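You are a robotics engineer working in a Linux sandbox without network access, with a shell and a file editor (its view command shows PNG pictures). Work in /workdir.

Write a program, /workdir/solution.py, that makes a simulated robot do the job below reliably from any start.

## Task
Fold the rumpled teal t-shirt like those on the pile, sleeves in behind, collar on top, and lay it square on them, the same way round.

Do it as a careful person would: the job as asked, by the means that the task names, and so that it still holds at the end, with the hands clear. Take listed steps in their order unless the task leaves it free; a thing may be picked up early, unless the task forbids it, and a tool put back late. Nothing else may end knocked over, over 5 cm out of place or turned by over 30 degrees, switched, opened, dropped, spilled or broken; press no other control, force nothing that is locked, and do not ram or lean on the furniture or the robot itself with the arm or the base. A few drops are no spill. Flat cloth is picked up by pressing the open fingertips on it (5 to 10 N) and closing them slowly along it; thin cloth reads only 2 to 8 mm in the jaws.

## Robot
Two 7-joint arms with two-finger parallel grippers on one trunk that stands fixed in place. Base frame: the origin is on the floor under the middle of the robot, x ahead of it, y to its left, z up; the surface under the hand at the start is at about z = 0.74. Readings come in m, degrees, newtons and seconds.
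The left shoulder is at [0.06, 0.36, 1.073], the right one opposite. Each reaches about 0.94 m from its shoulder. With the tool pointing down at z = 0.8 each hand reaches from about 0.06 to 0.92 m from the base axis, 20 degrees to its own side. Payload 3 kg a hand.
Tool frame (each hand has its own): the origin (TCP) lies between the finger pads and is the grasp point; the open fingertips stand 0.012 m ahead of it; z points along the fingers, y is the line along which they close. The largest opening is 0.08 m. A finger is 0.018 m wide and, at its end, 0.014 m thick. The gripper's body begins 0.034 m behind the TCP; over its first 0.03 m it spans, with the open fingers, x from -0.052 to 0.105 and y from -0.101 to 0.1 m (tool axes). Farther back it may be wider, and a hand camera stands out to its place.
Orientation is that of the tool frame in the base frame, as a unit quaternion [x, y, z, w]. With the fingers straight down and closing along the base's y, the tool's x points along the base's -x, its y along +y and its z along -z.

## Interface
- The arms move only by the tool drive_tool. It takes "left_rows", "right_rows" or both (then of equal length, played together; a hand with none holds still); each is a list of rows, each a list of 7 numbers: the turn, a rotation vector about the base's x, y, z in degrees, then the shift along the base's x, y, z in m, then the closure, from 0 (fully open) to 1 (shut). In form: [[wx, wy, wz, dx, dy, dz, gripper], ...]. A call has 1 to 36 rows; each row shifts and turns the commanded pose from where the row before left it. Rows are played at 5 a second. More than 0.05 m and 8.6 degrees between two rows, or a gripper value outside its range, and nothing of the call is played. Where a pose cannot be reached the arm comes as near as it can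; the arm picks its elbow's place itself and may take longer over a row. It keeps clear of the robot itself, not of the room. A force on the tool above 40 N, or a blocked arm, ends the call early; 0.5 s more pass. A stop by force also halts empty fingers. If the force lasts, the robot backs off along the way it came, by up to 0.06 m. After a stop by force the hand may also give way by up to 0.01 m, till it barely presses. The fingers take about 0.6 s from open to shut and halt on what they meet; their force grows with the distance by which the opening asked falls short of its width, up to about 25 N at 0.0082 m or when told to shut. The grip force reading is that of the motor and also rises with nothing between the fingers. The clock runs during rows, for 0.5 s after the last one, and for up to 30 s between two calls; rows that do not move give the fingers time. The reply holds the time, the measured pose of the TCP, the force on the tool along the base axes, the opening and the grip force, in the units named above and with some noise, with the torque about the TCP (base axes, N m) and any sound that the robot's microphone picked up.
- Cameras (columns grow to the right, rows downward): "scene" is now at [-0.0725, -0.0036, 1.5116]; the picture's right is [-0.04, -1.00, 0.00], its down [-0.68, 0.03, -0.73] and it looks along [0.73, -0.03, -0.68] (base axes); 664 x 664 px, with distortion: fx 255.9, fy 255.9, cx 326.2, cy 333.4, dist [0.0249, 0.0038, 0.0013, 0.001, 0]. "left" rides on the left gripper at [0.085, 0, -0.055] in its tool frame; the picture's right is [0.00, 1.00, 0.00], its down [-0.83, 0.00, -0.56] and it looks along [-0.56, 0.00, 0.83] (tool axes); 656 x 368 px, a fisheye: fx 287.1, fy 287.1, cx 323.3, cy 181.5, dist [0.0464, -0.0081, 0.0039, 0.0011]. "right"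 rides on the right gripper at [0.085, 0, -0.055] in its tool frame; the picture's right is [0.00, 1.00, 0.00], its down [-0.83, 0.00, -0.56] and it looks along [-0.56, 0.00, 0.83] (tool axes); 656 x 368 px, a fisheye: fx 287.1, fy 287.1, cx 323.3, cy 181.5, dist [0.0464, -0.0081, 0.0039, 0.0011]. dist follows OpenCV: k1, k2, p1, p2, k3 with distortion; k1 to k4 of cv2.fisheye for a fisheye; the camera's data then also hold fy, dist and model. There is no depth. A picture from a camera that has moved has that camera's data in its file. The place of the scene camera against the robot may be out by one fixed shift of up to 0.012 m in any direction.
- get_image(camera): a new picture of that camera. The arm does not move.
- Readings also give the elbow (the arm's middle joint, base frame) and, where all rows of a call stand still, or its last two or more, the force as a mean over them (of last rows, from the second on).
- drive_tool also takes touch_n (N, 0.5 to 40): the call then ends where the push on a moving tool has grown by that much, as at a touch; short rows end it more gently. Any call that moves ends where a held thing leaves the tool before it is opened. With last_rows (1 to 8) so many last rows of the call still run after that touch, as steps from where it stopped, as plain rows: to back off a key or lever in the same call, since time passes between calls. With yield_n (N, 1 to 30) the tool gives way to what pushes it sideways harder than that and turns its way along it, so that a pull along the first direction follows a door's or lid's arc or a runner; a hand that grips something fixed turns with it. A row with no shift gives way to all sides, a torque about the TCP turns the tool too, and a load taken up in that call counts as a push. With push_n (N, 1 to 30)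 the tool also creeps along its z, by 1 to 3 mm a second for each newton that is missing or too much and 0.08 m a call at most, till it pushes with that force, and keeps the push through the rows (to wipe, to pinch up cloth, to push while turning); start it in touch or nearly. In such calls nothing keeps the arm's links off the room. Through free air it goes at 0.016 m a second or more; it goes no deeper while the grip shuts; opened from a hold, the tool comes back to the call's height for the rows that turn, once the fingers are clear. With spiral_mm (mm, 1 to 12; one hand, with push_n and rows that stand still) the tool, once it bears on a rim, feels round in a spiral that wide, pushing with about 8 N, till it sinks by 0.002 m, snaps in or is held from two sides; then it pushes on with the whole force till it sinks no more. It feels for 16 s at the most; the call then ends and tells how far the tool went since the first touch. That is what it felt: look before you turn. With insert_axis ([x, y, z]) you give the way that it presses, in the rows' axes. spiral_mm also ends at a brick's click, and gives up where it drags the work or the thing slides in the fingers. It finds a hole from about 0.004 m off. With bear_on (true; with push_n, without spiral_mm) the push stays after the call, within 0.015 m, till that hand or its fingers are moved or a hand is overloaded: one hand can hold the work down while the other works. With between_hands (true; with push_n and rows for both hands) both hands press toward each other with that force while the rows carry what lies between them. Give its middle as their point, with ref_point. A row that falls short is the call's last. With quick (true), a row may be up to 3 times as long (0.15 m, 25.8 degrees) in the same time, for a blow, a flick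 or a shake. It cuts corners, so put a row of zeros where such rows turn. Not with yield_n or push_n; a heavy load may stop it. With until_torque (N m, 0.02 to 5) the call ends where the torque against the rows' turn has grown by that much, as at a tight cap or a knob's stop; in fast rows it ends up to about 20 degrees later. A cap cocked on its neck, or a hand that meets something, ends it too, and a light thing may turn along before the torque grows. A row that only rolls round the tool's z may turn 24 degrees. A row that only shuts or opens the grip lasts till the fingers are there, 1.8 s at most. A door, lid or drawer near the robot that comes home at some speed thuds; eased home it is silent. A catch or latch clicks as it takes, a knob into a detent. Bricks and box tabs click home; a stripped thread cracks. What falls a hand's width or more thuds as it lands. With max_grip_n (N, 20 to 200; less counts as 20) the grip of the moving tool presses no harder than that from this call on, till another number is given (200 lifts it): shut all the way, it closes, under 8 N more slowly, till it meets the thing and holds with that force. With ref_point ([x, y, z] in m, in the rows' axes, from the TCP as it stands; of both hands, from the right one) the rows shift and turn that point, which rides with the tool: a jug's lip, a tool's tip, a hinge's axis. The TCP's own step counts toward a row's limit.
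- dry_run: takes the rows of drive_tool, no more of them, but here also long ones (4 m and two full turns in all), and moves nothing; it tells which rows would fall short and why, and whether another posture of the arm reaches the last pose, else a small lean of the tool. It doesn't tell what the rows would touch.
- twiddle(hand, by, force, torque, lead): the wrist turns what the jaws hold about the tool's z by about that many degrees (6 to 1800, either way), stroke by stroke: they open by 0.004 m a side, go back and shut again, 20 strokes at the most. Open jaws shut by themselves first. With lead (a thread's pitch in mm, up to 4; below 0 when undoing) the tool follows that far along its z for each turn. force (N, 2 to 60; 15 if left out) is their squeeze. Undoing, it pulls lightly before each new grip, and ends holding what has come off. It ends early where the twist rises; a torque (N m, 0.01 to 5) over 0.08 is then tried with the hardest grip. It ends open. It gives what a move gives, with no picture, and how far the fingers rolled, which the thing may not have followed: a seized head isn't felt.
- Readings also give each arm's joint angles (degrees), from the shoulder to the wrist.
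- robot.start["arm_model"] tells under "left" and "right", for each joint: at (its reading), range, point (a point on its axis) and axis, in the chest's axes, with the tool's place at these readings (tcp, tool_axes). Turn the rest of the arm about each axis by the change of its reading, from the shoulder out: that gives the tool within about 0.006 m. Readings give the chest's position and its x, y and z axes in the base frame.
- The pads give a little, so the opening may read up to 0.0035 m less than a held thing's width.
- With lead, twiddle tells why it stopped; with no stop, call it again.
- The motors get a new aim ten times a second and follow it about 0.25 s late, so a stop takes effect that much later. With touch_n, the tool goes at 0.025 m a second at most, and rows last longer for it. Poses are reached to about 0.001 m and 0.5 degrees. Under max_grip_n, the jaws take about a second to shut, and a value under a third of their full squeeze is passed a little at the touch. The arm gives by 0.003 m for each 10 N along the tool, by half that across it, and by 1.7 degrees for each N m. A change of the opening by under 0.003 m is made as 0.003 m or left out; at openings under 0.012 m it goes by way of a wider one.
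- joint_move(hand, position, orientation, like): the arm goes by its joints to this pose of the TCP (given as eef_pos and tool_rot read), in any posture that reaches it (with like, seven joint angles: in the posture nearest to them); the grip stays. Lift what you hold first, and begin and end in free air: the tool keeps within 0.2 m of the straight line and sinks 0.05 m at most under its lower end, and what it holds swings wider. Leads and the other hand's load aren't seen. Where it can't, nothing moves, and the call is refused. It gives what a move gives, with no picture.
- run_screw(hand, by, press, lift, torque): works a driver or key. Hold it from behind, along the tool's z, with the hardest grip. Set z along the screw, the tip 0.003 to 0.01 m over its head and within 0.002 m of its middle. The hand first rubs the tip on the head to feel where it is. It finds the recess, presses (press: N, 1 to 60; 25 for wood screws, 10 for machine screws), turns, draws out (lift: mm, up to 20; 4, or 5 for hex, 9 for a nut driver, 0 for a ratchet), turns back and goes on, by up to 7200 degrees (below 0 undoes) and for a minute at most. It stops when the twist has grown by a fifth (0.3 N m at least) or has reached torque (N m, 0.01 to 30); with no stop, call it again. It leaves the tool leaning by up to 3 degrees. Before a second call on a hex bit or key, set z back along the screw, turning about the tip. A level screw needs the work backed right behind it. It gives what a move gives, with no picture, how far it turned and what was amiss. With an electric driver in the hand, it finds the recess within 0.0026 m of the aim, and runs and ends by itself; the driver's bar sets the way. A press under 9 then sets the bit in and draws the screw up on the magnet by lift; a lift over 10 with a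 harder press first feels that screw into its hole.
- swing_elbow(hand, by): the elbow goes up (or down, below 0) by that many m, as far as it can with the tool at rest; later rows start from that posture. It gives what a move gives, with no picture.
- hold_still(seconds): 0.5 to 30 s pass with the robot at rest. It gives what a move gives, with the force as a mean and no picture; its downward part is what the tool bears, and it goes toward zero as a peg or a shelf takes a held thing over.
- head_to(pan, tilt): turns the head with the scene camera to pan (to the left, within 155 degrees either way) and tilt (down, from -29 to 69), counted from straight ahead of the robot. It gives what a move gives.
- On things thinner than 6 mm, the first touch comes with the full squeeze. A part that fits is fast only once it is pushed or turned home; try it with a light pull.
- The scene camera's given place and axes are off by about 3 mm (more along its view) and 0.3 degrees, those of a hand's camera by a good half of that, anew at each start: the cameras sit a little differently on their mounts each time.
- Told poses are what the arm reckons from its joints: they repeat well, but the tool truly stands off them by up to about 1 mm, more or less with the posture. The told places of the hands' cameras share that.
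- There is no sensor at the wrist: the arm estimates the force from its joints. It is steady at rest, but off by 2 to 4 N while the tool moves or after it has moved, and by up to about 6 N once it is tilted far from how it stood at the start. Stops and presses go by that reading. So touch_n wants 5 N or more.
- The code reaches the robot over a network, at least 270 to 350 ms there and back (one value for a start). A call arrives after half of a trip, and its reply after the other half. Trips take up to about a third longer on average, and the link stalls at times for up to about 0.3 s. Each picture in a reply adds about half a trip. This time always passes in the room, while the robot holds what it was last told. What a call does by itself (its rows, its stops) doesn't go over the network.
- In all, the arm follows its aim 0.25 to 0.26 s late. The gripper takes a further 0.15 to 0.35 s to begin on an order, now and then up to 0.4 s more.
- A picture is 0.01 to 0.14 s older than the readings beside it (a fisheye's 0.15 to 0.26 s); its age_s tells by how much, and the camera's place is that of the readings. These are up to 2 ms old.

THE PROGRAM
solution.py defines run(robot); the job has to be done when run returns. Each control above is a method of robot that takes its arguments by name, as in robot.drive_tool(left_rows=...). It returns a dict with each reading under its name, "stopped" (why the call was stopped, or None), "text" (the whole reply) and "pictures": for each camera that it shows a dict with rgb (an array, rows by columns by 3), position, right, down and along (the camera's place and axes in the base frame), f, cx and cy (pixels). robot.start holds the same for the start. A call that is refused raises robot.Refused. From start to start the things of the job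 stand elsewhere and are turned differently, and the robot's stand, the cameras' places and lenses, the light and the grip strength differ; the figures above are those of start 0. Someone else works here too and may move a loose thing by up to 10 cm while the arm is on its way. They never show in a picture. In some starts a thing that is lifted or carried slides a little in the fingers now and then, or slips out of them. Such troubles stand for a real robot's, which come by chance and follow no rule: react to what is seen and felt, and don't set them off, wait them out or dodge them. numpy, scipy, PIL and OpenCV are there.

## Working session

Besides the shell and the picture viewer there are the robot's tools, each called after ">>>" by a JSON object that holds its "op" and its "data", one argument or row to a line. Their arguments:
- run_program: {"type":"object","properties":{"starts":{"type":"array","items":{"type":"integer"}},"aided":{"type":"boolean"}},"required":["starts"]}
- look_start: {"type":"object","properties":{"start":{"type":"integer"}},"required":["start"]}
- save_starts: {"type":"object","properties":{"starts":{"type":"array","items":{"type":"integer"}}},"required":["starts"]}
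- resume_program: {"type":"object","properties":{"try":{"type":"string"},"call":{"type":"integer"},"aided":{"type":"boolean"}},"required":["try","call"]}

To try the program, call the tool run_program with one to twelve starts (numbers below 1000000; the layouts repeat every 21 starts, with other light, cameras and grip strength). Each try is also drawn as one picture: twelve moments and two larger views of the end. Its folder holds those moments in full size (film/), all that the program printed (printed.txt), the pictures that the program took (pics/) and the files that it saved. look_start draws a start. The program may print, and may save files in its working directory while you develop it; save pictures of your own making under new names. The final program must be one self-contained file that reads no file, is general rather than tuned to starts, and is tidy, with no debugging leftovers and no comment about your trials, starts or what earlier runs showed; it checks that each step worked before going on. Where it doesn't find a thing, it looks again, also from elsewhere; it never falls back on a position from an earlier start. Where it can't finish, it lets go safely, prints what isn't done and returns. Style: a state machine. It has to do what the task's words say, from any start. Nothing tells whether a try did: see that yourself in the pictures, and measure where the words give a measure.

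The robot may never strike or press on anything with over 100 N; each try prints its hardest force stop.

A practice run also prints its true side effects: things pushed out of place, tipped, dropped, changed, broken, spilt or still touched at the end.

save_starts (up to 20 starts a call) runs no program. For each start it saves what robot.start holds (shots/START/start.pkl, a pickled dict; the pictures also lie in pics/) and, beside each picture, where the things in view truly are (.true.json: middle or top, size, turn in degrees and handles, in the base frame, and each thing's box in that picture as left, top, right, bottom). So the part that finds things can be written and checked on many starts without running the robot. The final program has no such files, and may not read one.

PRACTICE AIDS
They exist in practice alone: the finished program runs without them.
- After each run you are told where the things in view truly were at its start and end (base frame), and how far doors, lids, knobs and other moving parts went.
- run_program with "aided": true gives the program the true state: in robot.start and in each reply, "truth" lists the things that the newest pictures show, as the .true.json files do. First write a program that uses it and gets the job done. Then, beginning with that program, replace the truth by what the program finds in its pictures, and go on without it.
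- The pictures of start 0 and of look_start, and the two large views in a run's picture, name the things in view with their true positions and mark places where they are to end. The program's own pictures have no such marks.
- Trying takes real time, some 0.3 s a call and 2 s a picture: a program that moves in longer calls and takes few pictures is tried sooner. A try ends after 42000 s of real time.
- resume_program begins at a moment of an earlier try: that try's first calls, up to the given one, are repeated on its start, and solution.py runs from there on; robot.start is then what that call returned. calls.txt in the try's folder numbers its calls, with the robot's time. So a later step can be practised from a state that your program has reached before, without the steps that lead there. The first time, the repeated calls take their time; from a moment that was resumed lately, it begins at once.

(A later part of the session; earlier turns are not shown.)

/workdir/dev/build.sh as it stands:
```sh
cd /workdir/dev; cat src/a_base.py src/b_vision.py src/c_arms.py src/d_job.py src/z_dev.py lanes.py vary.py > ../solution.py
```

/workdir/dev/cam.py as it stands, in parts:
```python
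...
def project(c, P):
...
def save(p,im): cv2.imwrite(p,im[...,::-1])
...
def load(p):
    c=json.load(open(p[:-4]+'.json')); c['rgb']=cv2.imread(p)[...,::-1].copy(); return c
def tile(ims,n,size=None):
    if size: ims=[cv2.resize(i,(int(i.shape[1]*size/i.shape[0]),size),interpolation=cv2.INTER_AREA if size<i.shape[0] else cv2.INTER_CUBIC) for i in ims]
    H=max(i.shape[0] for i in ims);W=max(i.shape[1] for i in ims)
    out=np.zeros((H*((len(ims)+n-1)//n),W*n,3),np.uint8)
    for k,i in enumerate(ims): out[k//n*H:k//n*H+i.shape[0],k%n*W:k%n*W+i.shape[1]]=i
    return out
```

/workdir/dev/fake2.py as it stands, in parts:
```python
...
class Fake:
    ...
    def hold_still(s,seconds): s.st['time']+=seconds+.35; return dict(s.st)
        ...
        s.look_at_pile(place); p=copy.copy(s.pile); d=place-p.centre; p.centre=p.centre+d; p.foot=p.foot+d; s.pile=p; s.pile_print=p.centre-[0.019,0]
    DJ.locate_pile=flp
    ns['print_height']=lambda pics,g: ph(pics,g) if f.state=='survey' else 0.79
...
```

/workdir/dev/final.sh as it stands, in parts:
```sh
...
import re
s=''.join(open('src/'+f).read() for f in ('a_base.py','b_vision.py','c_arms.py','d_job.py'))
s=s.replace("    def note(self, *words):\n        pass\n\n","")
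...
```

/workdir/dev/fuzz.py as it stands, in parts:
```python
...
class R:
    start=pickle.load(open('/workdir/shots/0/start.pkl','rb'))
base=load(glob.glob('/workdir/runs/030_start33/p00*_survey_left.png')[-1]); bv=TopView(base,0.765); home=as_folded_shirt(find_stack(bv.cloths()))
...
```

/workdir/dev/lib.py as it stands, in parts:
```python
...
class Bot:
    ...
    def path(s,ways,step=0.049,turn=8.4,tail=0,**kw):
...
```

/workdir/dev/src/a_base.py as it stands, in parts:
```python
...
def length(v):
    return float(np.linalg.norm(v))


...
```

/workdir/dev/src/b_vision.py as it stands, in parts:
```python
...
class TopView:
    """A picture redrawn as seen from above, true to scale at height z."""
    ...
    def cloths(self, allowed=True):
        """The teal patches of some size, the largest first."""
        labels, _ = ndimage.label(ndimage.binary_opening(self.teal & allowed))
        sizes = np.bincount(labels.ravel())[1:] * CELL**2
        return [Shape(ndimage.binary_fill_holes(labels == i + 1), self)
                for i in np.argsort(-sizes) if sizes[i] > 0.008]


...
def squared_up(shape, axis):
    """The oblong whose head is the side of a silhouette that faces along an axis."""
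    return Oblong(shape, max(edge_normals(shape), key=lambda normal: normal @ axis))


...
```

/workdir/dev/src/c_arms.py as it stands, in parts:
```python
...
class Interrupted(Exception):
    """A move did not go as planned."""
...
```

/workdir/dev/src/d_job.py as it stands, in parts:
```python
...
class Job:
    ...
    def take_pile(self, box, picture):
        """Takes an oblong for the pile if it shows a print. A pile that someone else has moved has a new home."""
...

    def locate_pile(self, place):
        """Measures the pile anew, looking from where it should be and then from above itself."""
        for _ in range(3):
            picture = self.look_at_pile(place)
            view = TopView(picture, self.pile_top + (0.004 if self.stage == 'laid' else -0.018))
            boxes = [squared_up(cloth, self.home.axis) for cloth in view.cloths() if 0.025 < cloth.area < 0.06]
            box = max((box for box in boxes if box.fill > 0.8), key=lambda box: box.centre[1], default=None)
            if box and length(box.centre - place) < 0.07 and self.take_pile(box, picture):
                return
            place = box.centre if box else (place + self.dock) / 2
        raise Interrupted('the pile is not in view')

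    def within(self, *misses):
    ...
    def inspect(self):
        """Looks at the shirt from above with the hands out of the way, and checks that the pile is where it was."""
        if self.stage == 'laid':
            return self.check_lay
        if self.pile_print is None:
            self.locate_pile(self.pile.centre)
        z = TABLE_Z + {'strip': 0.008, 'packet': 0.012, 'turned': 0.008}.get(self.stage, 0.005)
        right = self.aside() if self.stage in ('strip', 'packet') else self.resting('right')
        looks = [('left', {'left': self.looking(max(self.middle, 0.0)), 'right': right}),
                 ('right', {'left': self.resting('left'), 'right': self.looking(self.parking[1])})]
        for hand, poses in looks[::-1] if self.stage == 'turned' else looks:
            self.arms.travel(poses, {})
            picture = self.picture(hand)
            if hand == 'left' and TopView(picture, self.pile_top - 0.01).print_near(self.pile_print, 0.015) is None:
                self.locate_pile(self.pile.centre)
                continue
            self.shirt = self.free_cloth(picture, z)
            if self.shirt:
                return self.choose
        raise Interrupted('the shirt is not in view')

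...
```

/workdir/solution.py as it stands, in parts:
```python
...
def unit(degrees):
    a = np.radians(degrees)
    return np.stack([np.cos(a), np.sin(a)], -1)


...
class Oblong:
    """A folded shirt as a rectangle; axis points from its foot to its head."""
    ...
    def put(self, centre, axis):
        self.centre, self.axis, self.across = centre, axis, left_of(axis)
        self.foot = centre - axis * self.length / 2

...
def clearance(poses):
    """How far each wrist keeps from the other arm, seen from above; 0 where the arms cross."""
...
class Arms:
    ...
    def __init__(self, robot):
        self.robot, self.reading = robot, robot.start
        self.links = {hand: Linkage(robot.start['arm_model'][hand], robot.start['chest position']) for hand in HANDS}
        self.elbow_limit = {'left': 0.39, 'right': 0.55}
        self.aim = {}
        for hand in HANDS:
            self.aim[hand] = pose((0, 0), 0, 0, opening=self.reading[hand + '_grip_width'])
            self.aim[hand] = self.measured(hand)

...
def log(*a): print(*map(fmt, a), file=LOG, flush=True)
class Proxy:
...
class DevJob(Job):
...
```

```bash
cd /workdir/dev; python3 - <<'E'
import pickle,numpy as np
s=pickle.load(open('/workdir/shots/0/start.pkl','rb'))
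def plain(x):
    if isinstance(x,dict): return {k:plain(v) for k,v in x.items()}
    return np.asarray(x).tolist()
open('/tmp/resume_hook.py','w').write('''
MODEL=%r
def run(robot):
    P=Proxy(robot); P.start=dict(robot.start); log(sorted(P.start)); P.start.setdefault('arm_model',MODEL); P.start.setdefault('chest position',[0,0,1.073])
    try:
        if 'left_eef_pos' not in P.start: P.start.update(robot.hold_still(seconds=0.5))
        P.last=P.start
        J=DevJob(P); stuck=P.start['time']<200
        b=Oblong.__new__(Oblong); b.length=0.225; b.widths=np.array([0.176,0.186]); b.width=0.181; b.flare=1.7
        b.put(np.array([0.748,0.487] if stuck else [0.8,0.537]),unit(1.5)); J.home=b; J.pile_top=0.779
        import copy; J.pile=copy.copy(b); J.arms.elbow_limit['left']=b.centre[1]-0.055
        J.near,J.right=(0.524,-0.274) if stuck else (0.574,-0.22)
        log('aims',J.arms.aim['left'],J.arms.aim['right'],clearance(J.arms.aim))
        if stuck:
            J.survey=J.recover
            def take_side(): log('CAP'); return None
            J.take_side=take_side
        else:
            J.pushed=True; J.stage='turned'; J.pile.put(np.array([0.7,0.212]),b.axis); J.survey=J.inspect
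        J.run()
    except Exception: log(traceback.format_exc()); print('CRASH')
''' % plain(s['arm_model']))
E
sh build.sh; cat /tmp/resume_hook.py >> ../solution.py; python3 -c "import ast;ast.parse(open('/workdir/solution.py').read())"; cp -r src src_032
```

```text
(no output)
```

>>> {"op": "resume_program", "data": {
  "try": "031_start110",
  "call": 72
}}

```text
start 110: the program ran to its end; ended at 305 s after 57 calls; force stops 0; side effects: none; picture: runs/032_start110/film.png
truly, at the start (base frame, m): teal school t-shirt middle [0.658, 0.116, 0.766], its own corners (two of the hem, then the upper outer ends) [[0.676, 0.11, 0.741], [0.64, 0.166, 0.741], [0.616, 0.201, 0.745], [0.727, 0.045, 0.741]], the middle of its top edge [0.653, 0.231, 0.741], 24% lying open; suede brush middle [0.533, -0.375, 0.76], turned 0.0 degrees; folded school t-shirt middle [0.751, 0.487, 0.771], turned -89.0 degrees; folded school t-shirt middle [0.749, 0.49, 0.75], turned -91.0 degrees; label feeder middle [0.744, -0.44, 0.777], turned -90.0 degrees; bootlace box middle [0.583, -0.47, 0.755], turned -5.0 degrees; dubbin pot middle [0.483, -0.47, 0.762], turned -80.0 degrees
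truly, at the end (base frame, m): teal school t-shirt middle [0.799, 0.01, 0.748], its own corners (two of the hem, then the upper outer ends) [[0.849, 0.282, 0.761], [0.735, 0.051, 0.742], [0.82, -0.241, 0.748], [0.6, 0.101, 0.75]], the middle of its top edge [0.72, -0.13, 0.742], 56% lying open; suede brush middle [0.533, -0.375, 0.76], turned 0.0 degrees; dubbin pot middle [0.483, -0.47, 0.762], turned -80.0 degrees; bootlace box middle [0.583, -0.47, 0.755], turned -5.0 degrees; label feeder middle [0.744, -0.44, 0.777], turned -90.0 degrees; small brown carton left bottom flap middle [0.49, -0.645, 0.748], turned to 0.0 degrees (shut 90.0, open 0.0); small brown carton left wall middle [0.573, -0.645, 0.748], turned to 2.0 degrees (shut 90.0, open 0.0); small brown carton left top flap middle [0.655, -0.645, 0.748], turned to 0.0 degrees (shut 90.0, open 0.0); small brown carton front bottom flap middle [0.486, -0.68, 0.742], turned to 0.0 degrees (shut 90.0, open 0.0); small brown carton middle [0.573, -0.68, 0.742], turned -90.0 degrees
truly, parts that move: small brown carton left bottom flap turns from 90 (shut) to 0 (open) degrees: 0 at the start, 0 to 0 on the way, 0 at the end; small brown carton left wall turns from 90 (shut) to 0 (open) degrees: 2 at the start, 2 to 2 on the way, 2 at the end; small brown carton left top flap turns from 90 (shut) to 0 (open) degrees: 0 at the start, 0 to 0 on the way, 0 at the end; small brown carton front bottom flap turns from 90 (shut) to 0 (open) degrees: 0 at the start, 0 to 0 on the way, 0 at the end; arcade door turns from 0 (shut) to 100 (open) degrees: 0 at the start, 0 to 0 on the way, 0 at the end
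The shirt lies folded on the pile.
```

>>> {"op": "resume_program", "data": {
  "try": "031_start104",
  "call": 102
}}

```text
start 104: the program ran to its end; ended at 351 s after 23 calls; force stops 0; side effects: none; picture: runs/033_start104/film.png
truly, at the start (base frame, m): teal school t-shirt middle [0.725, 0.061, 0.766], its own corners (two of the hem, then the upper outer ends) [[0.739, 0.048, 0.741], [0.731, 0.114, 0.741], [0.725, 0.156, 0.745], [0.756, -0.033, 0.741]], the middle of its top edge [0.771, 0.167, 0.741], 24% lying open; suede brush middle [0.583, -0.325, 0.76], turned 0.0 degrees; folded school t-shirt middle [0.801, 0.537, 0.771], turned -89.0 degrees; folded school t-shirt middle [0.799, 0.54, 0.75], turned -91.0 degrees
truly, at the end (base frame, m): teal school t-shirt middle [0.781, 0.534, 0.797], its own corners (two of the hem, then the upper outer ends) [[0.861, 0.579, 0.784], [0.847, 0.506, 0.786], [0.808, 0.581, 0.812], [0.818, 0.523, 0.797]], the middle of its top edge [0.893, 0.534, 0.783], 27% lying open; suede brush middle [0.583, -0.325, 0.76], turned 0.0 degrees; dubbin pot middle [0.533, -0.42, 0.762], turned -80.0 degrees; bootlace box middle [0.633, -0.42, 0.755], turned -5.0 degrees; label feeder middle [0.794, -0.39, 0.777], turned -90.0 degrees; small brown carton left bottom flap middle [0.54, -0.595, 0.748], turned to 0.0 degrees (shut 90.0, open 0.0); small brown carton left wall middle [0.623, -0.595, 0.748], turned to 2.0 degrees (shut 90.0, open 0.0); folded school t-shirt middle [0.796, 0.532, 0.771], turned -88.0 degrees; folded school t-shirt middle [0.799, 0.538, 0.75], turned -89.0 degrees; small brown carton front bottom flap middle [0.536, -0.63, 0.742], turned to 0.0 degrees (shut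 90.0, open 0.0); small brown carton left top flap middle [0.705, -0.595, 0.748], turned to 0.0 degrees (shut 90.0, open 0.0); small brown carton middle [0.623, -0.63, 0.742], turned -90.0 degrees; small brown carton front top flap middle [0.709, -0.63, 0.742], turned to 0.0 degrees (shut 90.0, open 0.0)
truly, parts that move: small brown carton left bottom flap turns from 90 (shut) to 0 (open) degrees: 0 at the start, 0 to 0 on the way, 0 at the end; small brown carton left wall turns from 90 (shut) to 0 (open) degrees: 2 at the start, 2 to 2 on the way, 2 at the end; small brown carton front bottom flap turns from 90 (shut) to 0 (open) degrees: 0 at the start, 0 to 0 on the way, 0 at the end; small brown carton left top flap turns from 90 (shut) to 0 (open) degrees: 0 at the start, 0 to 0 on the way, 0 at the end; small brown carton front top flap turns from 90 (shut) to 0 (open) degrees: 0 at the start, 0 to 0 on the way, 0 at the end; small brown carton back bottom flap turns from 90 (shut) to 0 (open) degrees: 0 at the start, 0 to 0 on the way, 0 at the end; small brown carton back wall turns from 90 (shut) to 0 (open) degrees: 178 at the start, 178 to 178 on the way, 178 at the end; small brown carton back top flap turns from 90 (shut) to 0 (open) degrees: 0 at the start, 0 to 0 on the way, 0 at the end
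The shirt lies folded on the pile.
```

```bash
cd /workdir/runs; cut -c1-210 032_start110/log.txt | head -60; echo; cut -c1-260 033_start104/log.txt; ls 033_start104
```

```text
(arm_model chest axes chest position head pan, tilt left hand out of reach, approached as far as the arm can left joints allow a turn about the tool's z of left_eef_pos left_elbow left_ft_force left_grasp_force
aims [0.438,0.332,1.005,-47.797,-0.105,0.046,0.08] [0.614,0.354,1.198,58.961,26.923,39.607,0.08] 0.1382
state recover
   c1 t=156.7 r=5 l[0.438,0.392,1.055] F[0,-1,0] w79.5 r[0.614,0.174,1.249] F[0,0,-1] w80.1 q [-22,-13,60,-42] [3,6,69,-17] ey 0.42   
   c2 t=159.9 r=13 l[0.438,0.393,1.055] F[1,1,-2] w79.5 r[0.503,-0.34,1.0] F[0,1,-1] w80.1 q [-22,-13,60,-42] [-14,-3,49,-45] ey 0.42   
   c3 t=161.5 r=16 l[0.504,0.332,1.0] F[1,0,-1] w79.5 r[0.503,-0.34,1.001] F[0,1,-2] w80.1 q [-21,-6,49,-42] [-14,-4,49,-44] ey 0.38   
state inspect
   c4 t=164.0 r=23 l[0.738,0.458,1.049] F[0,0,-1] w79.5 r[0.504,-0.34,1.0] F[-2,0,-1] w80.1 q [-26,13,82,-15] [-14,-4,49,-44] ey 0.35   
   c5 pic p005_loose_left ()
pile [0.725,0.447] 38.8 [0.112,0.239] 0.3358 print [0.737,0.475] 0.779
   c6 t=168.0 r=34 l[0.634,0.001,1.099] F[1,1,-1] w79.5 r[0.503,-0.34,1.0] F[0,0,-2] w80.1 q [-17,12,86,26] [-14,-4,49,-44] ey 0.23   
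   c7 pic p007_loose_left ()
state choose
stage loose area 0.01017 print False
sides ()
state take_tip
   c9 t=172.3 r=61 l[0.529,0.387,0.789] F[0,1,0] w49.6 r[0.503,-0.34,1.0] F[0,0,-2] w80.1 q [-16,19,18,-94] [-14,-4,49,-44] ey 0.33   
   c10 t=174.6 r=128 l[0.53,0.387,0.768] F[1,0,2] w49.8 r[0.503,-0.34,1.0] F[0,1,-2] w80.1 q [-12,21,15,-96] [-14,-4,49,-44] ey 0.33  TOUCH 
   c11 t=177.3 r=215 l[0.53,0.387,0.766] F[0,1,2] w6.7 r[0.503,-0.34,1.0] F[0,1,-2] w80.1 q [-13,21,16,-95] [-14,-4,49,-44] ey 0.33   
state draw_nearer
   c12 t=182.2 r=344 l[0.713,-0.131,0.834] F[1,1,-2] w29.7 r[0.504,-0.34,1.0] F[0,0,-2] w80.1 q [-10,12,44,-45] [-14,-4,49,-44] ey 0.15   
state inspect
   c13 t=185.2 r=362 l[0.634,-0.0,1.099] F[2,-1,0] w79.5 r[0.503,-0.34,1.0] F[-1,1,-2] w80.1 q [-26,17,86,24] [-14,-4,49,-44] ey 0.21   
   c14 pic p014_loose_left ()
state choose
stage loose area 0.04061 print False
sides ()
state take_tip
   c16 t=190.5 r=387 l[0.803,0.064,0.79] F[1,0,0] w49.6 r[0.503,-0.34,1.0] F[-1,-1,-1] w80.1 q [-6,30,50,-79] [-14,-4,49,-44] ey 0.24   
   c17 t=193.1 r=427 l[0.803,0.065,0.758] F[2,2,1] w49.6 r[0.503,-0.34,1.0] F[-1,0,0] w80.1 q [-5,29,49,-79] [-14,-4,49,-44] ey 0.25  TOUCH 
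   c18 t=195.2 r=470 l[0.803,0.064,0.758] F[1,0,3] w5.0 r[0.503,-0.34,1.0] F[-1,0,0] w80.1 q [-5,29,49,-79] [-14,-4,49,-44] ey 0.25   
state trail
   c19 t=196.6 r=503 l[0.802,0.065,0.845] F[1,-1,-2] w4.2 r[0.504,-0.34,1.0] F[0,0,-1] w80.1 q [-5,27,53,-77] [-14,-4,49,-44] ey 0.25   
   c20 t=205.1 r=690 l[0.824,0.259,0.799] F[-1,0,-1] w4.2 r[0.634,-0.12,1.1] F[-1,1,-2] w80.1 q [-15,16,57,-59] [-2,4,80,20] ey 0.29   
   c21 pic p021_trail_right ()
length 0.4184
   c23 t=209.2 r=800 l[0.824,0.259,0.799] F[-1,-1,0] w4.2 r[0.612,-0.101,0.778] F[-1,1,-1] w40.0 q [-15,16,57,-59] [4,-4,31,-39] ey 0.29   
   c24 t=211.4 r=852 l[0.824,0.259,0.799] F[-1,-1,-2] w4.2 r[0.612,-0.101,0.755] F[0,0,0] w40.0 q [-15,16,57,-59] [4,-5,29,-39] ey 0.29  TOUCH 
   c25 t=213.4 r=906 l[0.824,0.259,0.799] F[-1,-1,-2] w4.2 r[0.613,-0.101,0.754] F[-1,-1,3] w3.9 q [-15,16,57,-59] [4,-5,28,-39] ey 0.29   
state trail
   c26 t=215.8 r=961 l[0.824,0.259,0.859] F[1,1,-1] w30.2 r[0.612,-0.101,0.842] F[-1,0,-3] w3.9 q [-15,14,61,-58] [5,-4,37,-39] ey 0.29   
   c27 t=224.7 r=1149 l[0.578,0.192,1.056] F[0,-1,0] w80.1 r[0.823,-0.26,0.799] F[-2,-1,-2] w3.9 q [-17,2,65,-5] [3,-3,56,-51] ey 0.33   
   c28 t=226.6 r=1189 l[0.634,0.119,1.099] F[0,0,-2] w80.1 r[0.823,-0.259,0.8] F[-2,0,-2] w3.9 q [-16,8,81,18] [3,-3,56,-51] ey 0.28   
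   c29 pic p029_trail_left ()
length 0.4299
   c31 t=230.6 r=1271 l[0.676,0.142,0.777] F[1,-2,0] w40.0 r[0.823,-0.259,0.8] F[-1,-1,-1] w3.9 q [-5,6,36,-52] [3,-3,56,-51] ey 0.25   
   c32 t=232.7 r=1318 l[0.678,0.142,0.757] F[0,-1,2] w40.0 r[0.823,-0.259,0.8] F[-1,0,-1] w3.9 q [-5,6,34,-52] [3,-3,56,-51] ey 0.25  TOUCH 
   c33 t=235.2 r=1379 l[0.676,0.142,0.756] F[0,0,4] w3.9 r[0.823,-0.259,0.8] F[0,0,-1] w3.9 q [-4,6,34,-52] [3,-3,56,-51] ey 0.25   
state spread
   c34 t=237.5 r=1426 l[0.676,0.141,0.854] F[-2,-2,-1] w3.9 r[0.823,-0.26,0.9] F[0,1,-2] w3.9 q [-5,4,43,-51] [3,-3,64,-51] ey 0.27   
   c35 t=241.5 r=1507 l[0.444,0.224,1.139] F[0,0,0] w3.9 r[0.444,-0.185,1.139] F[-1,0,-1] w3.9 q [-5,-3,71,-48] [11,5,71,-49] ey 0.40   
   c36 t=244.5 r=1567 l[0.444,0.269,1.138] F[0,-3,0] w3.9 r[0.444,-0.229,1.139] F[-1,3,-3] w3.9 q [-8,-5,72,-53] [7,4,71,-54] ey 0.40  TOUCH 
span 0.4299 0.4875
   c37 t=250.9 r=1701 l[0.829,0.249,0.832] F[0,0,1] w30.0 r[0.828,-0.209,0.832] F[0,0,-1] w29.7 q [-12,12,57,-37] [1,-1,54,-29] ey 0.29   
state inspect
   c38 t=254.6 r=1712 l[0.632,0.001,1.101] F[1,-1,-2] w79.8 r[0.504,-0.34,1.0] F[-1,0,-1] w79.8 q [-17,12,86,26] [0,0,49,-48] ey 0.23   
   c39 pic p039_spread_left ()
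state choose
stage spread area 0.05132 print False
sides ()

(arm_model chest axes chest position head pan, tilt left joints allow a turn about the tool's z of left_eef_pos left_elbow left_ft_force left_grasp_force left_grip_width left_joint angles left_tool_rot left_torque pictures right joints allow a turn about the t
aims [0.685,0.182,1.051,0.0,-8.024,0.344,0.08] [0.554,-0.341,0.999,50.055,0.505,-0.27,0.08] 0.5452
state inspect
   c1 t=291.3 r=3 l[0.69,0.182,1.05] F[-1,1,0] w79.6 r[0.554,-0.34,1.0] F[-1,-1,-3] w79.7 q [0,2,77,14] [-17,-1,50,-47] ey 0.31   
   c2 pic p002_turned_left ()
pile [0.709,0.215] 2.766 [0.177,0.186] 0.2256 print [0.689,0.218] 0.779
   c3 t=294.8 r=13 l[0.554,0.383,1.0] F[0,1,-1] w79.6 r[0.684,-0.09,1.1] F[0,0,-1] w79.7 q [-5,0,50,-53] [-12,9,87,19] ey 0.36   
   c4 pic p004_turned_right ()
state choose
stage turned area 0.04013 print True
box foot [0.584,-0.089] 3.976 widths [0.186,0.185] length 0.2337 wavy 0.003384 skew 2.735 fill 0.9266 notch 0.01477
mark [0.001,-0.004]
within True (0.45 0.4 0.26 0.27 0.21 0.11)
state lay_on_pile
carry 0 [0.609,-0.012,0.755,-86.024,1.435,-20.644,0.072] [0.619,-0.162,0.755,93.976,-1.339,19.26,0.072] [0.816,0.295,1.023,-87.234,0.989,-20.459,0.0] [0.823,0.145,1.023,92.766,39.077,45.999,0.0] foot [0.592,0.209]
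   c6 t=300.8 r=33 l[0.609,-0.012,0.79] F[-1,0,1] w72.5 r[0.619,-0.162,0.79] F[-1,0,-1] w72.7 q [21,12,21,-70] [12,27,27,-103] ey 0.27   
   c7 t=303.3 r=77 l[0.61,-0.012,0.764] F[-1,1,4] w72.5 r[0.619,-0.162,0.79] F[0,-1,-1] w72.7 q [19,13,18,-72] [12,27,27,-103] ey 0.26  TOUCH 
   c8 t=305.9 r=130 l[0.61,-0.012,0.764] F[-1,1,4] w72.5 r[0.62,-0.162,0.761] F[0,1,1] w72.8 q [19,13,18,-72] [13,27,24,-104] ey 0.27  TOUCH 
   c9 t=308.9 r=219 l[0.61,-0.012,0.763] F[0,0,4] w7.8 r[0.62,-0.162,0.76] F[0,1,1] w9.9 q [20,13,18,-72] [13,27,24,-104] ey 0.27   
   c10 t=311.8 r=310 l[0.669,-0.008,1.022] F[-2,0,1] w7.7 r[0.678,-0.157,1.021] F[0,-1,-3] w9.7 q [21,11,50,-65] [11,18,57,-90] ey 0.29   
lifted
   c11 t=316.1 r=458 l[0.816,0.294,1.022] F[-1,0,0] w7.7 r[0.821,0.146,1.022] F[0,1,-3] w9.6 q [15,11,72,-89] [21,26,9,-92] ey 0.38   
over
   c12 pic p012_over_scene ()
   c13 t=322.2 r=629 l[0.633,0.346,0.918] F[-1,0,0] w29.6 r[0.638,-0.043,0.918] F[0,1,-1] w30.4 q [8,-3,42,-83] [-8,6,50,-68] ey 0.37   
state check_lay
   c14 t=326.3 r=638 l[0.699,0.184,1.049] F[0,0,-1] w79.7 r[0.553,-0.341,1.0] F[0,1,0] w80.0 q [2,1,78,15] [-22,-2,49,-46] ey 0.31   
   c15 pic p015_check_lay_left ()
   c16 t=329.4 r=646 l[0.699,0.185,1.05] F[0,0,0] w79.7 r[0.682,-0.13,1.1] F[-1,0,-2] w80.0 q [2,1,78,15] [-19,11,85,15] ey 0.31   
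   c17 pic p017_check_lay_right ()
height 0.8162
lay overhang 0.00428 error [-0.012,-0.0] ext [-0.111,-0.097] [0.105,0.096]
state return_pile
push right ([0.684,0.214] 91.5) ([0.8,0.537] 91.5) 0.6644
   c18 t=333.9 r=659 l[0.683,0.093,0.89] F[0,-1,-1] w79.7 r[0.553,-0.341,1.0] F[0,1,-1] w80.0 q [10,-30,72,-47] [-23,-2,49,-46] ey 0.25   
   c19 t=342.2 r=790 l[0.799,0.424,0.757] F[0,-1,-1] w79.7 r[0.554,-0.34,1.0] F[0,0,-2] w80.0 q [1,-34,53,-69] [-23,-2,50,-46] ey 0.36   
   c20 t=343.9 r=793 l[0.799,0.414,0.869] F[0,-1,-2] w79.7 r[0.554,-0.34,1.0] F[-1,1,-2] w80.0 q [2,-32,60,-72] [-23,-2,50,-46] ey 0.36   
   c21 t=347.6 r=801 l[0.789,0.507,1.05] F[0,0,0] w79.7 r[0.554,-0.34,1.0] F[-1,1,-1] w80.0 q [-2,0,94,-11] [-23,-2,50,-46] ey 0.41   
   c22 pic p022_return_pile_left ()
pile [0.797,0.534] 2.848 [0.185,0.198] 0.2213 print [0.797,0.534] 0.779
state return_pile
returned [0.003,0.003] 1.348
state finish
   c23 t=350.9 r=811 l[0.553,0.381,1.0] F[-1,-1,1] w79.7 r[0.553,-0.34,1.0] F[-1,-1,-2] w80.0 q [6,0,49,-53] [-23,-2,50,-46] ey 0.36   
calls.txt
film
film.png
log.txt
p002_turned_left.json
p002_turned_left.png
p004_turned_right.json
p004_turned_right.png
p012_over_scene.json
p012_over_scene.png
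p015_check_lay_left.json
p015_check_lay_left.png
p017_check_lay_right.json
p017_check_lay_right.png
p022_return_pile_left.json
p022_return_pile_left.png
pics
printed.txt
solution.py
```

```bash
cd /workdir/runs; grep -H -A1 "^height" 02[789]*/log.txt 030*/log.txt | grep -v '^--' | cut -c1-110 | paste - - | sed 's/log.txt[:-]//g' | awk '{print $1,$2,$5,$7}'; cd ../dev; cat > /tmp/a.py <<'E'
import sys,glob,cv2; sys.path.insert(0,'/workdir/dev')
import cam, numpy as np
D='/workdir/runs/033_start104/'
a=cam.load(D+'p015_check_lay_left.png'); b=cam.load(D+'p017_check_lay_right.png'); c=cam.load(D+'p022_return_pile_left.png')
def crop(c,P,r):
    u,v=cam.project(c,np.array(P)).astype(int); im=cv2.copyMakeBorder(c['rgb'],r,r,r,r,0); return cv2.resize(im[v:v+2*r,u:u+2*r],(420,420),interpolation=cv2.INTER_CUBIC)
ims=[crop(a,[0.7,0.215,0.79],130),crop(b,[0.7,0.215,0.79],70),crop(c,[0.79,0.535,0.79],130)]
for k,(x,y) in (('111',(0.70,0.214)),):
    fs=sorted(glob.glob('/workdir/runs/031_start%s/pics/*.png'%k))
    ims+=[crop(cam.load(fs[-3]),[x,y,0.79],130),crop(cam.load(fs[-2]),[x,y,0.79],70),crop(cam.load(fs[-1]),[0.79,0.535,0.79],130)]
cam.save('o.png',cam.tile(ims,3))
E
python3 /tmp/a.py
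```

```text
027_start11/height 0.808 0.007629 [-0.013,-0.004]
027_start12/height 0.8066 0.009583 [-0.014,0.005]
027_start13/height 0.8156 0.004524 [0.017,-0.004]
027_start13/height 0.8138 0.01187 [0.013,0.007]
027_start14/height 0.8101 0.00846 [-0.018,-0.003]
027_start14/height 0.8073 0.02694 [0.011,0.003]
027_start14/height 0.8067 0.02286 [0.001,0.0]
027_start15/height 0.8066 0.001363 [-0.008,-0.001]
027_start16/height 0.8212 0.01874 [-0.02,-0.024]
027_start16/height 0.8211 0.01771 [0.001,-0.015]
027_start16/height 0.8166 0.01462 [-0.006,0.003]
027_start17/height 0.8141 0.01011 [-0.012,-0.002]
027_start18/height 0.8185 0.00648 [-0.011,0.0]
027_start19/height 0.8147 0.004778 [-0.013,-0.005]
027_start21/height 0.8038 0.004533 [-0.011,-0.001]
027_start22/height 0.8097 0.002166 [-0.006,-0.0]
028_start23/height 0.8126 0.02775 [-0.005,0.005]
028_start23/height 0.8123 0.006979 [-0.005,0.003]
028_start24/height 0.8156 0.01373 [-0.016,-0.002]
028_start24/height 0.8176 0.01161 [-0.013,0.001]
028_start25/height 0.8101 0.006603 [-0.007,-0.002]
028_start26/height 0.8159 0.02037 [-0.008,-0.005]
028_start26/height 0.8132 0.01093 [-0.007,-0.007]
028_start26/height 0.8125 0.01093 [-0.01,-0.002]
028_start29/height 0.8129 0.003774 [-0.004,0.002]
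028_start30/height 0.8035 0.006468 [-0.014,0.003]
028_start43/height 0.811 0.004972 [-0.013,0.0]
028_start44/height 0.8139 0.001554 [-0.007,-0.003]
028_start63/height 0.8057 0.01178 [-0.008,-0.001]
030_start32/height 0.8109 0.007249 [-0.004,-0.003]
030_start33/height 0.8156 0.0003622 [-0.006,0.001]
030_start37/height 0.8166 0.006779 [-0.013,-0.005]
030_start39/height 0.8106 0.007766 [-0.0,-0.005]
030_start40/height 0.8192 0.003242 [-0.008,-0.006]
030_start41/height 0.8041 0.01114 [-0.011,0.003]
030_start49/height 0.8159 0.006657 [-0.001,-0.004]
030_start52/height 0.8082 0.008383 [-0.01,-0.005]
```

View /workdir/dev/o.png

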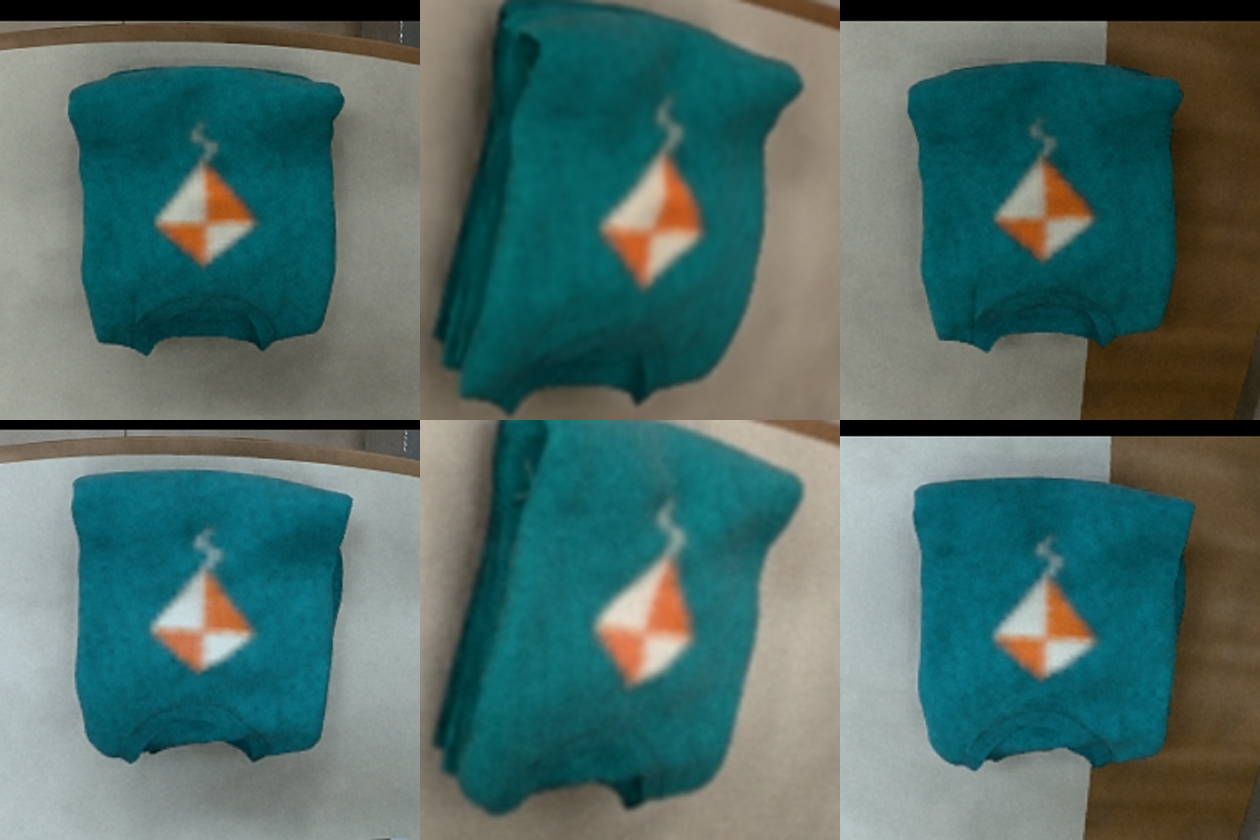

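```bash
cd /workdir/dev; python3 - <<'E'
def sub(f,a,b):
    s=open('src/'+f).read(); assert s.count(a)==1,(f,a,s.count(a)); open('src/'+f,'w').write(s.replace(a,b))
sub('d_job.py','''    def locate_pile(self, place):
        """Measures the pile anew, looking from where it should be and then from above itself."""
''','''    def is_pile(self, box):
        return box.fill > 0.8 and max(abs(box.length - self.home.length), abs(box.width - self.home.width)) < 0.05

    def search_pile(self, place):
        """Measures the pile anew, looking from where it should be and then from above itself. Tells if it showed."""
''')
sub('d_job.py','''            box = max((box for box in boxes if box.fill > 0.8), key=lambda box: box.centre[1], default=None)
            if box and length(box.centre - place) < 0.07 and self.take_pile(box, picture):
                return
            place = box.centre if box else (place + self.dock) / 2
        raise Interrupted('the pile is not in view')
''','''            box = max(filter(self.is_pile, boxes), key=lambda box: box.centre[1], default=None)
            if box and length(box.centre - place) < 0.07 and self.take_pile(box, picture):
                return True
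            place = box.centre if box else (place + self.dock) / 2
        return False

    def locate_pile(self, place):
        if not self.search_pile(place):
            raise Interrupted('the pile is not in view')
''')
sub('d_job.py','''                self.locate_pile(self.pile.centre)
                continue
''','''                self.search_pile(self.pile.centre)
                continue
''')
E
sed -i 's/    DJ.locate_pile=flp/    DJ.search_pile=lambda s,p: flp(s,p) or True/' fake2.py
sh build.sh; python3 fake2.py /workdir/solution.py 0 1 6 9 2>&1 | grep -v '^      ' | cut -c1-110
cat > /tmp/b.py <<'E'
import sys,glob,re; sys.path.insert(0,'/workdir/dev')
import cam, numpy as np
ns={}
exec(''.join(open('/workdir/dev/src/'+f).read() for f in ('a_base.py','b_vision.py','c_arms.py','d_job.py')), ns)
globals().update(ns)
out=[]
for p in sorted(glob.glob('/workdir/runs/0[23]*/p*_pile_left.png')):
    if p[14:17]<'027': continue
    c=cam.load(p); laid='return' in p
    view=TopView(c,0.779+(0.004 if laid else -0.018))
    b=[squared_up(x,unit(1.5)) for x in view.cloths() if 0.025<x.area<0.06]; b=[x for x in b if x.fill>0.8]
    if not b: print('none',p); continue
    b=max(b,key=lambda x:x.centre[1]); out.append((b.length-0.225,b.width-0.181))
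out=np.array(out); print(len(out),out.min(0),out.max(0))
E
python3 /tmp/b.py
sh final.sh && cp final.py ../solution.py; rm -rf src_032; cp -r src src_034; python3 -m pyflakes ../solution.py; awk 'length>120' ../solution.py; wc -l ../solution.py; md5sum ../solution.py; diff <(cat src_031/*.py) <(cat src/*.py) | grep -c '^[<>]'
```

```text
   0 fold_in_half CLOSE  0.089 [ 0.6  -0.12  0.84  0.   30.    0.    0.  ] [  0.73  -0.12   0.84 180.   -10.  
   0 return_pile PILE left [   0.649    0.098    0.757 -100.023    4.525   25.603    0.   ]
The shirt lies folded on the pile.
0 wind 42 time 272 cpu 10.0 finish [('survey', 'l', -9), ('fold_near_side', 'l', 1), ('fold_in_half', 'l', -18
   1 fold_in_half CLOSE  0.093 [ 0.56 -0.12  0.84  0.   30.   -0.    0.  ] [  0.7   -0.12   0.84 180.   -10.  
   1 return_pile PILE left [  0.639   0.149   0.757 -97.442   3.368  25.781   0.   ]
The shirt lies folded on the pile.
1 wind 59 time 344 cpu 10.7 finish [('fold_far_side', 'l', 0), ('turn_over', 'r', -21), ('fetch_pile', 'l', -5
   6 fold_in_half CLOSE  0.101 [   0.73    0.24    0.84 -180.     -7.5    -0.      0.  ] [ 0.6   0.18  0.84 -0
The shirt lies folded on the pile.
6 wind 46 time 277 cpu 10.0 finish [('fold_in_half', 'r', -45), ('fetch_pile', 'l', -49), ('fetch_pile', 'l', 
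   9 fold_in_half CLOSE  0.092 [ 0.56 -0.12  0.84  0.   30.    0.    0.  ] [  0.7   -0.12   0.84 180.   -10.  
   9 return_pile PILE left [  0.632   0.093   0.757 -99.892   4.467  25.613   0.   ]
The shirt lies folded on the pile.
9 wind 86 time 361 cpu 12.2 finish [('survey', 'l', -28), ('take_tip', 'l', 1), ('spread', 'l', 0), ('fold_far
88 [-0.01454084 -0.01129783] [0.01285138 0.01768546]
1447 ../solution.py
9970ed0cee5c360879fc16145eb45cd6  ../solution.py
115
python3.13: No module named pyflakes
```

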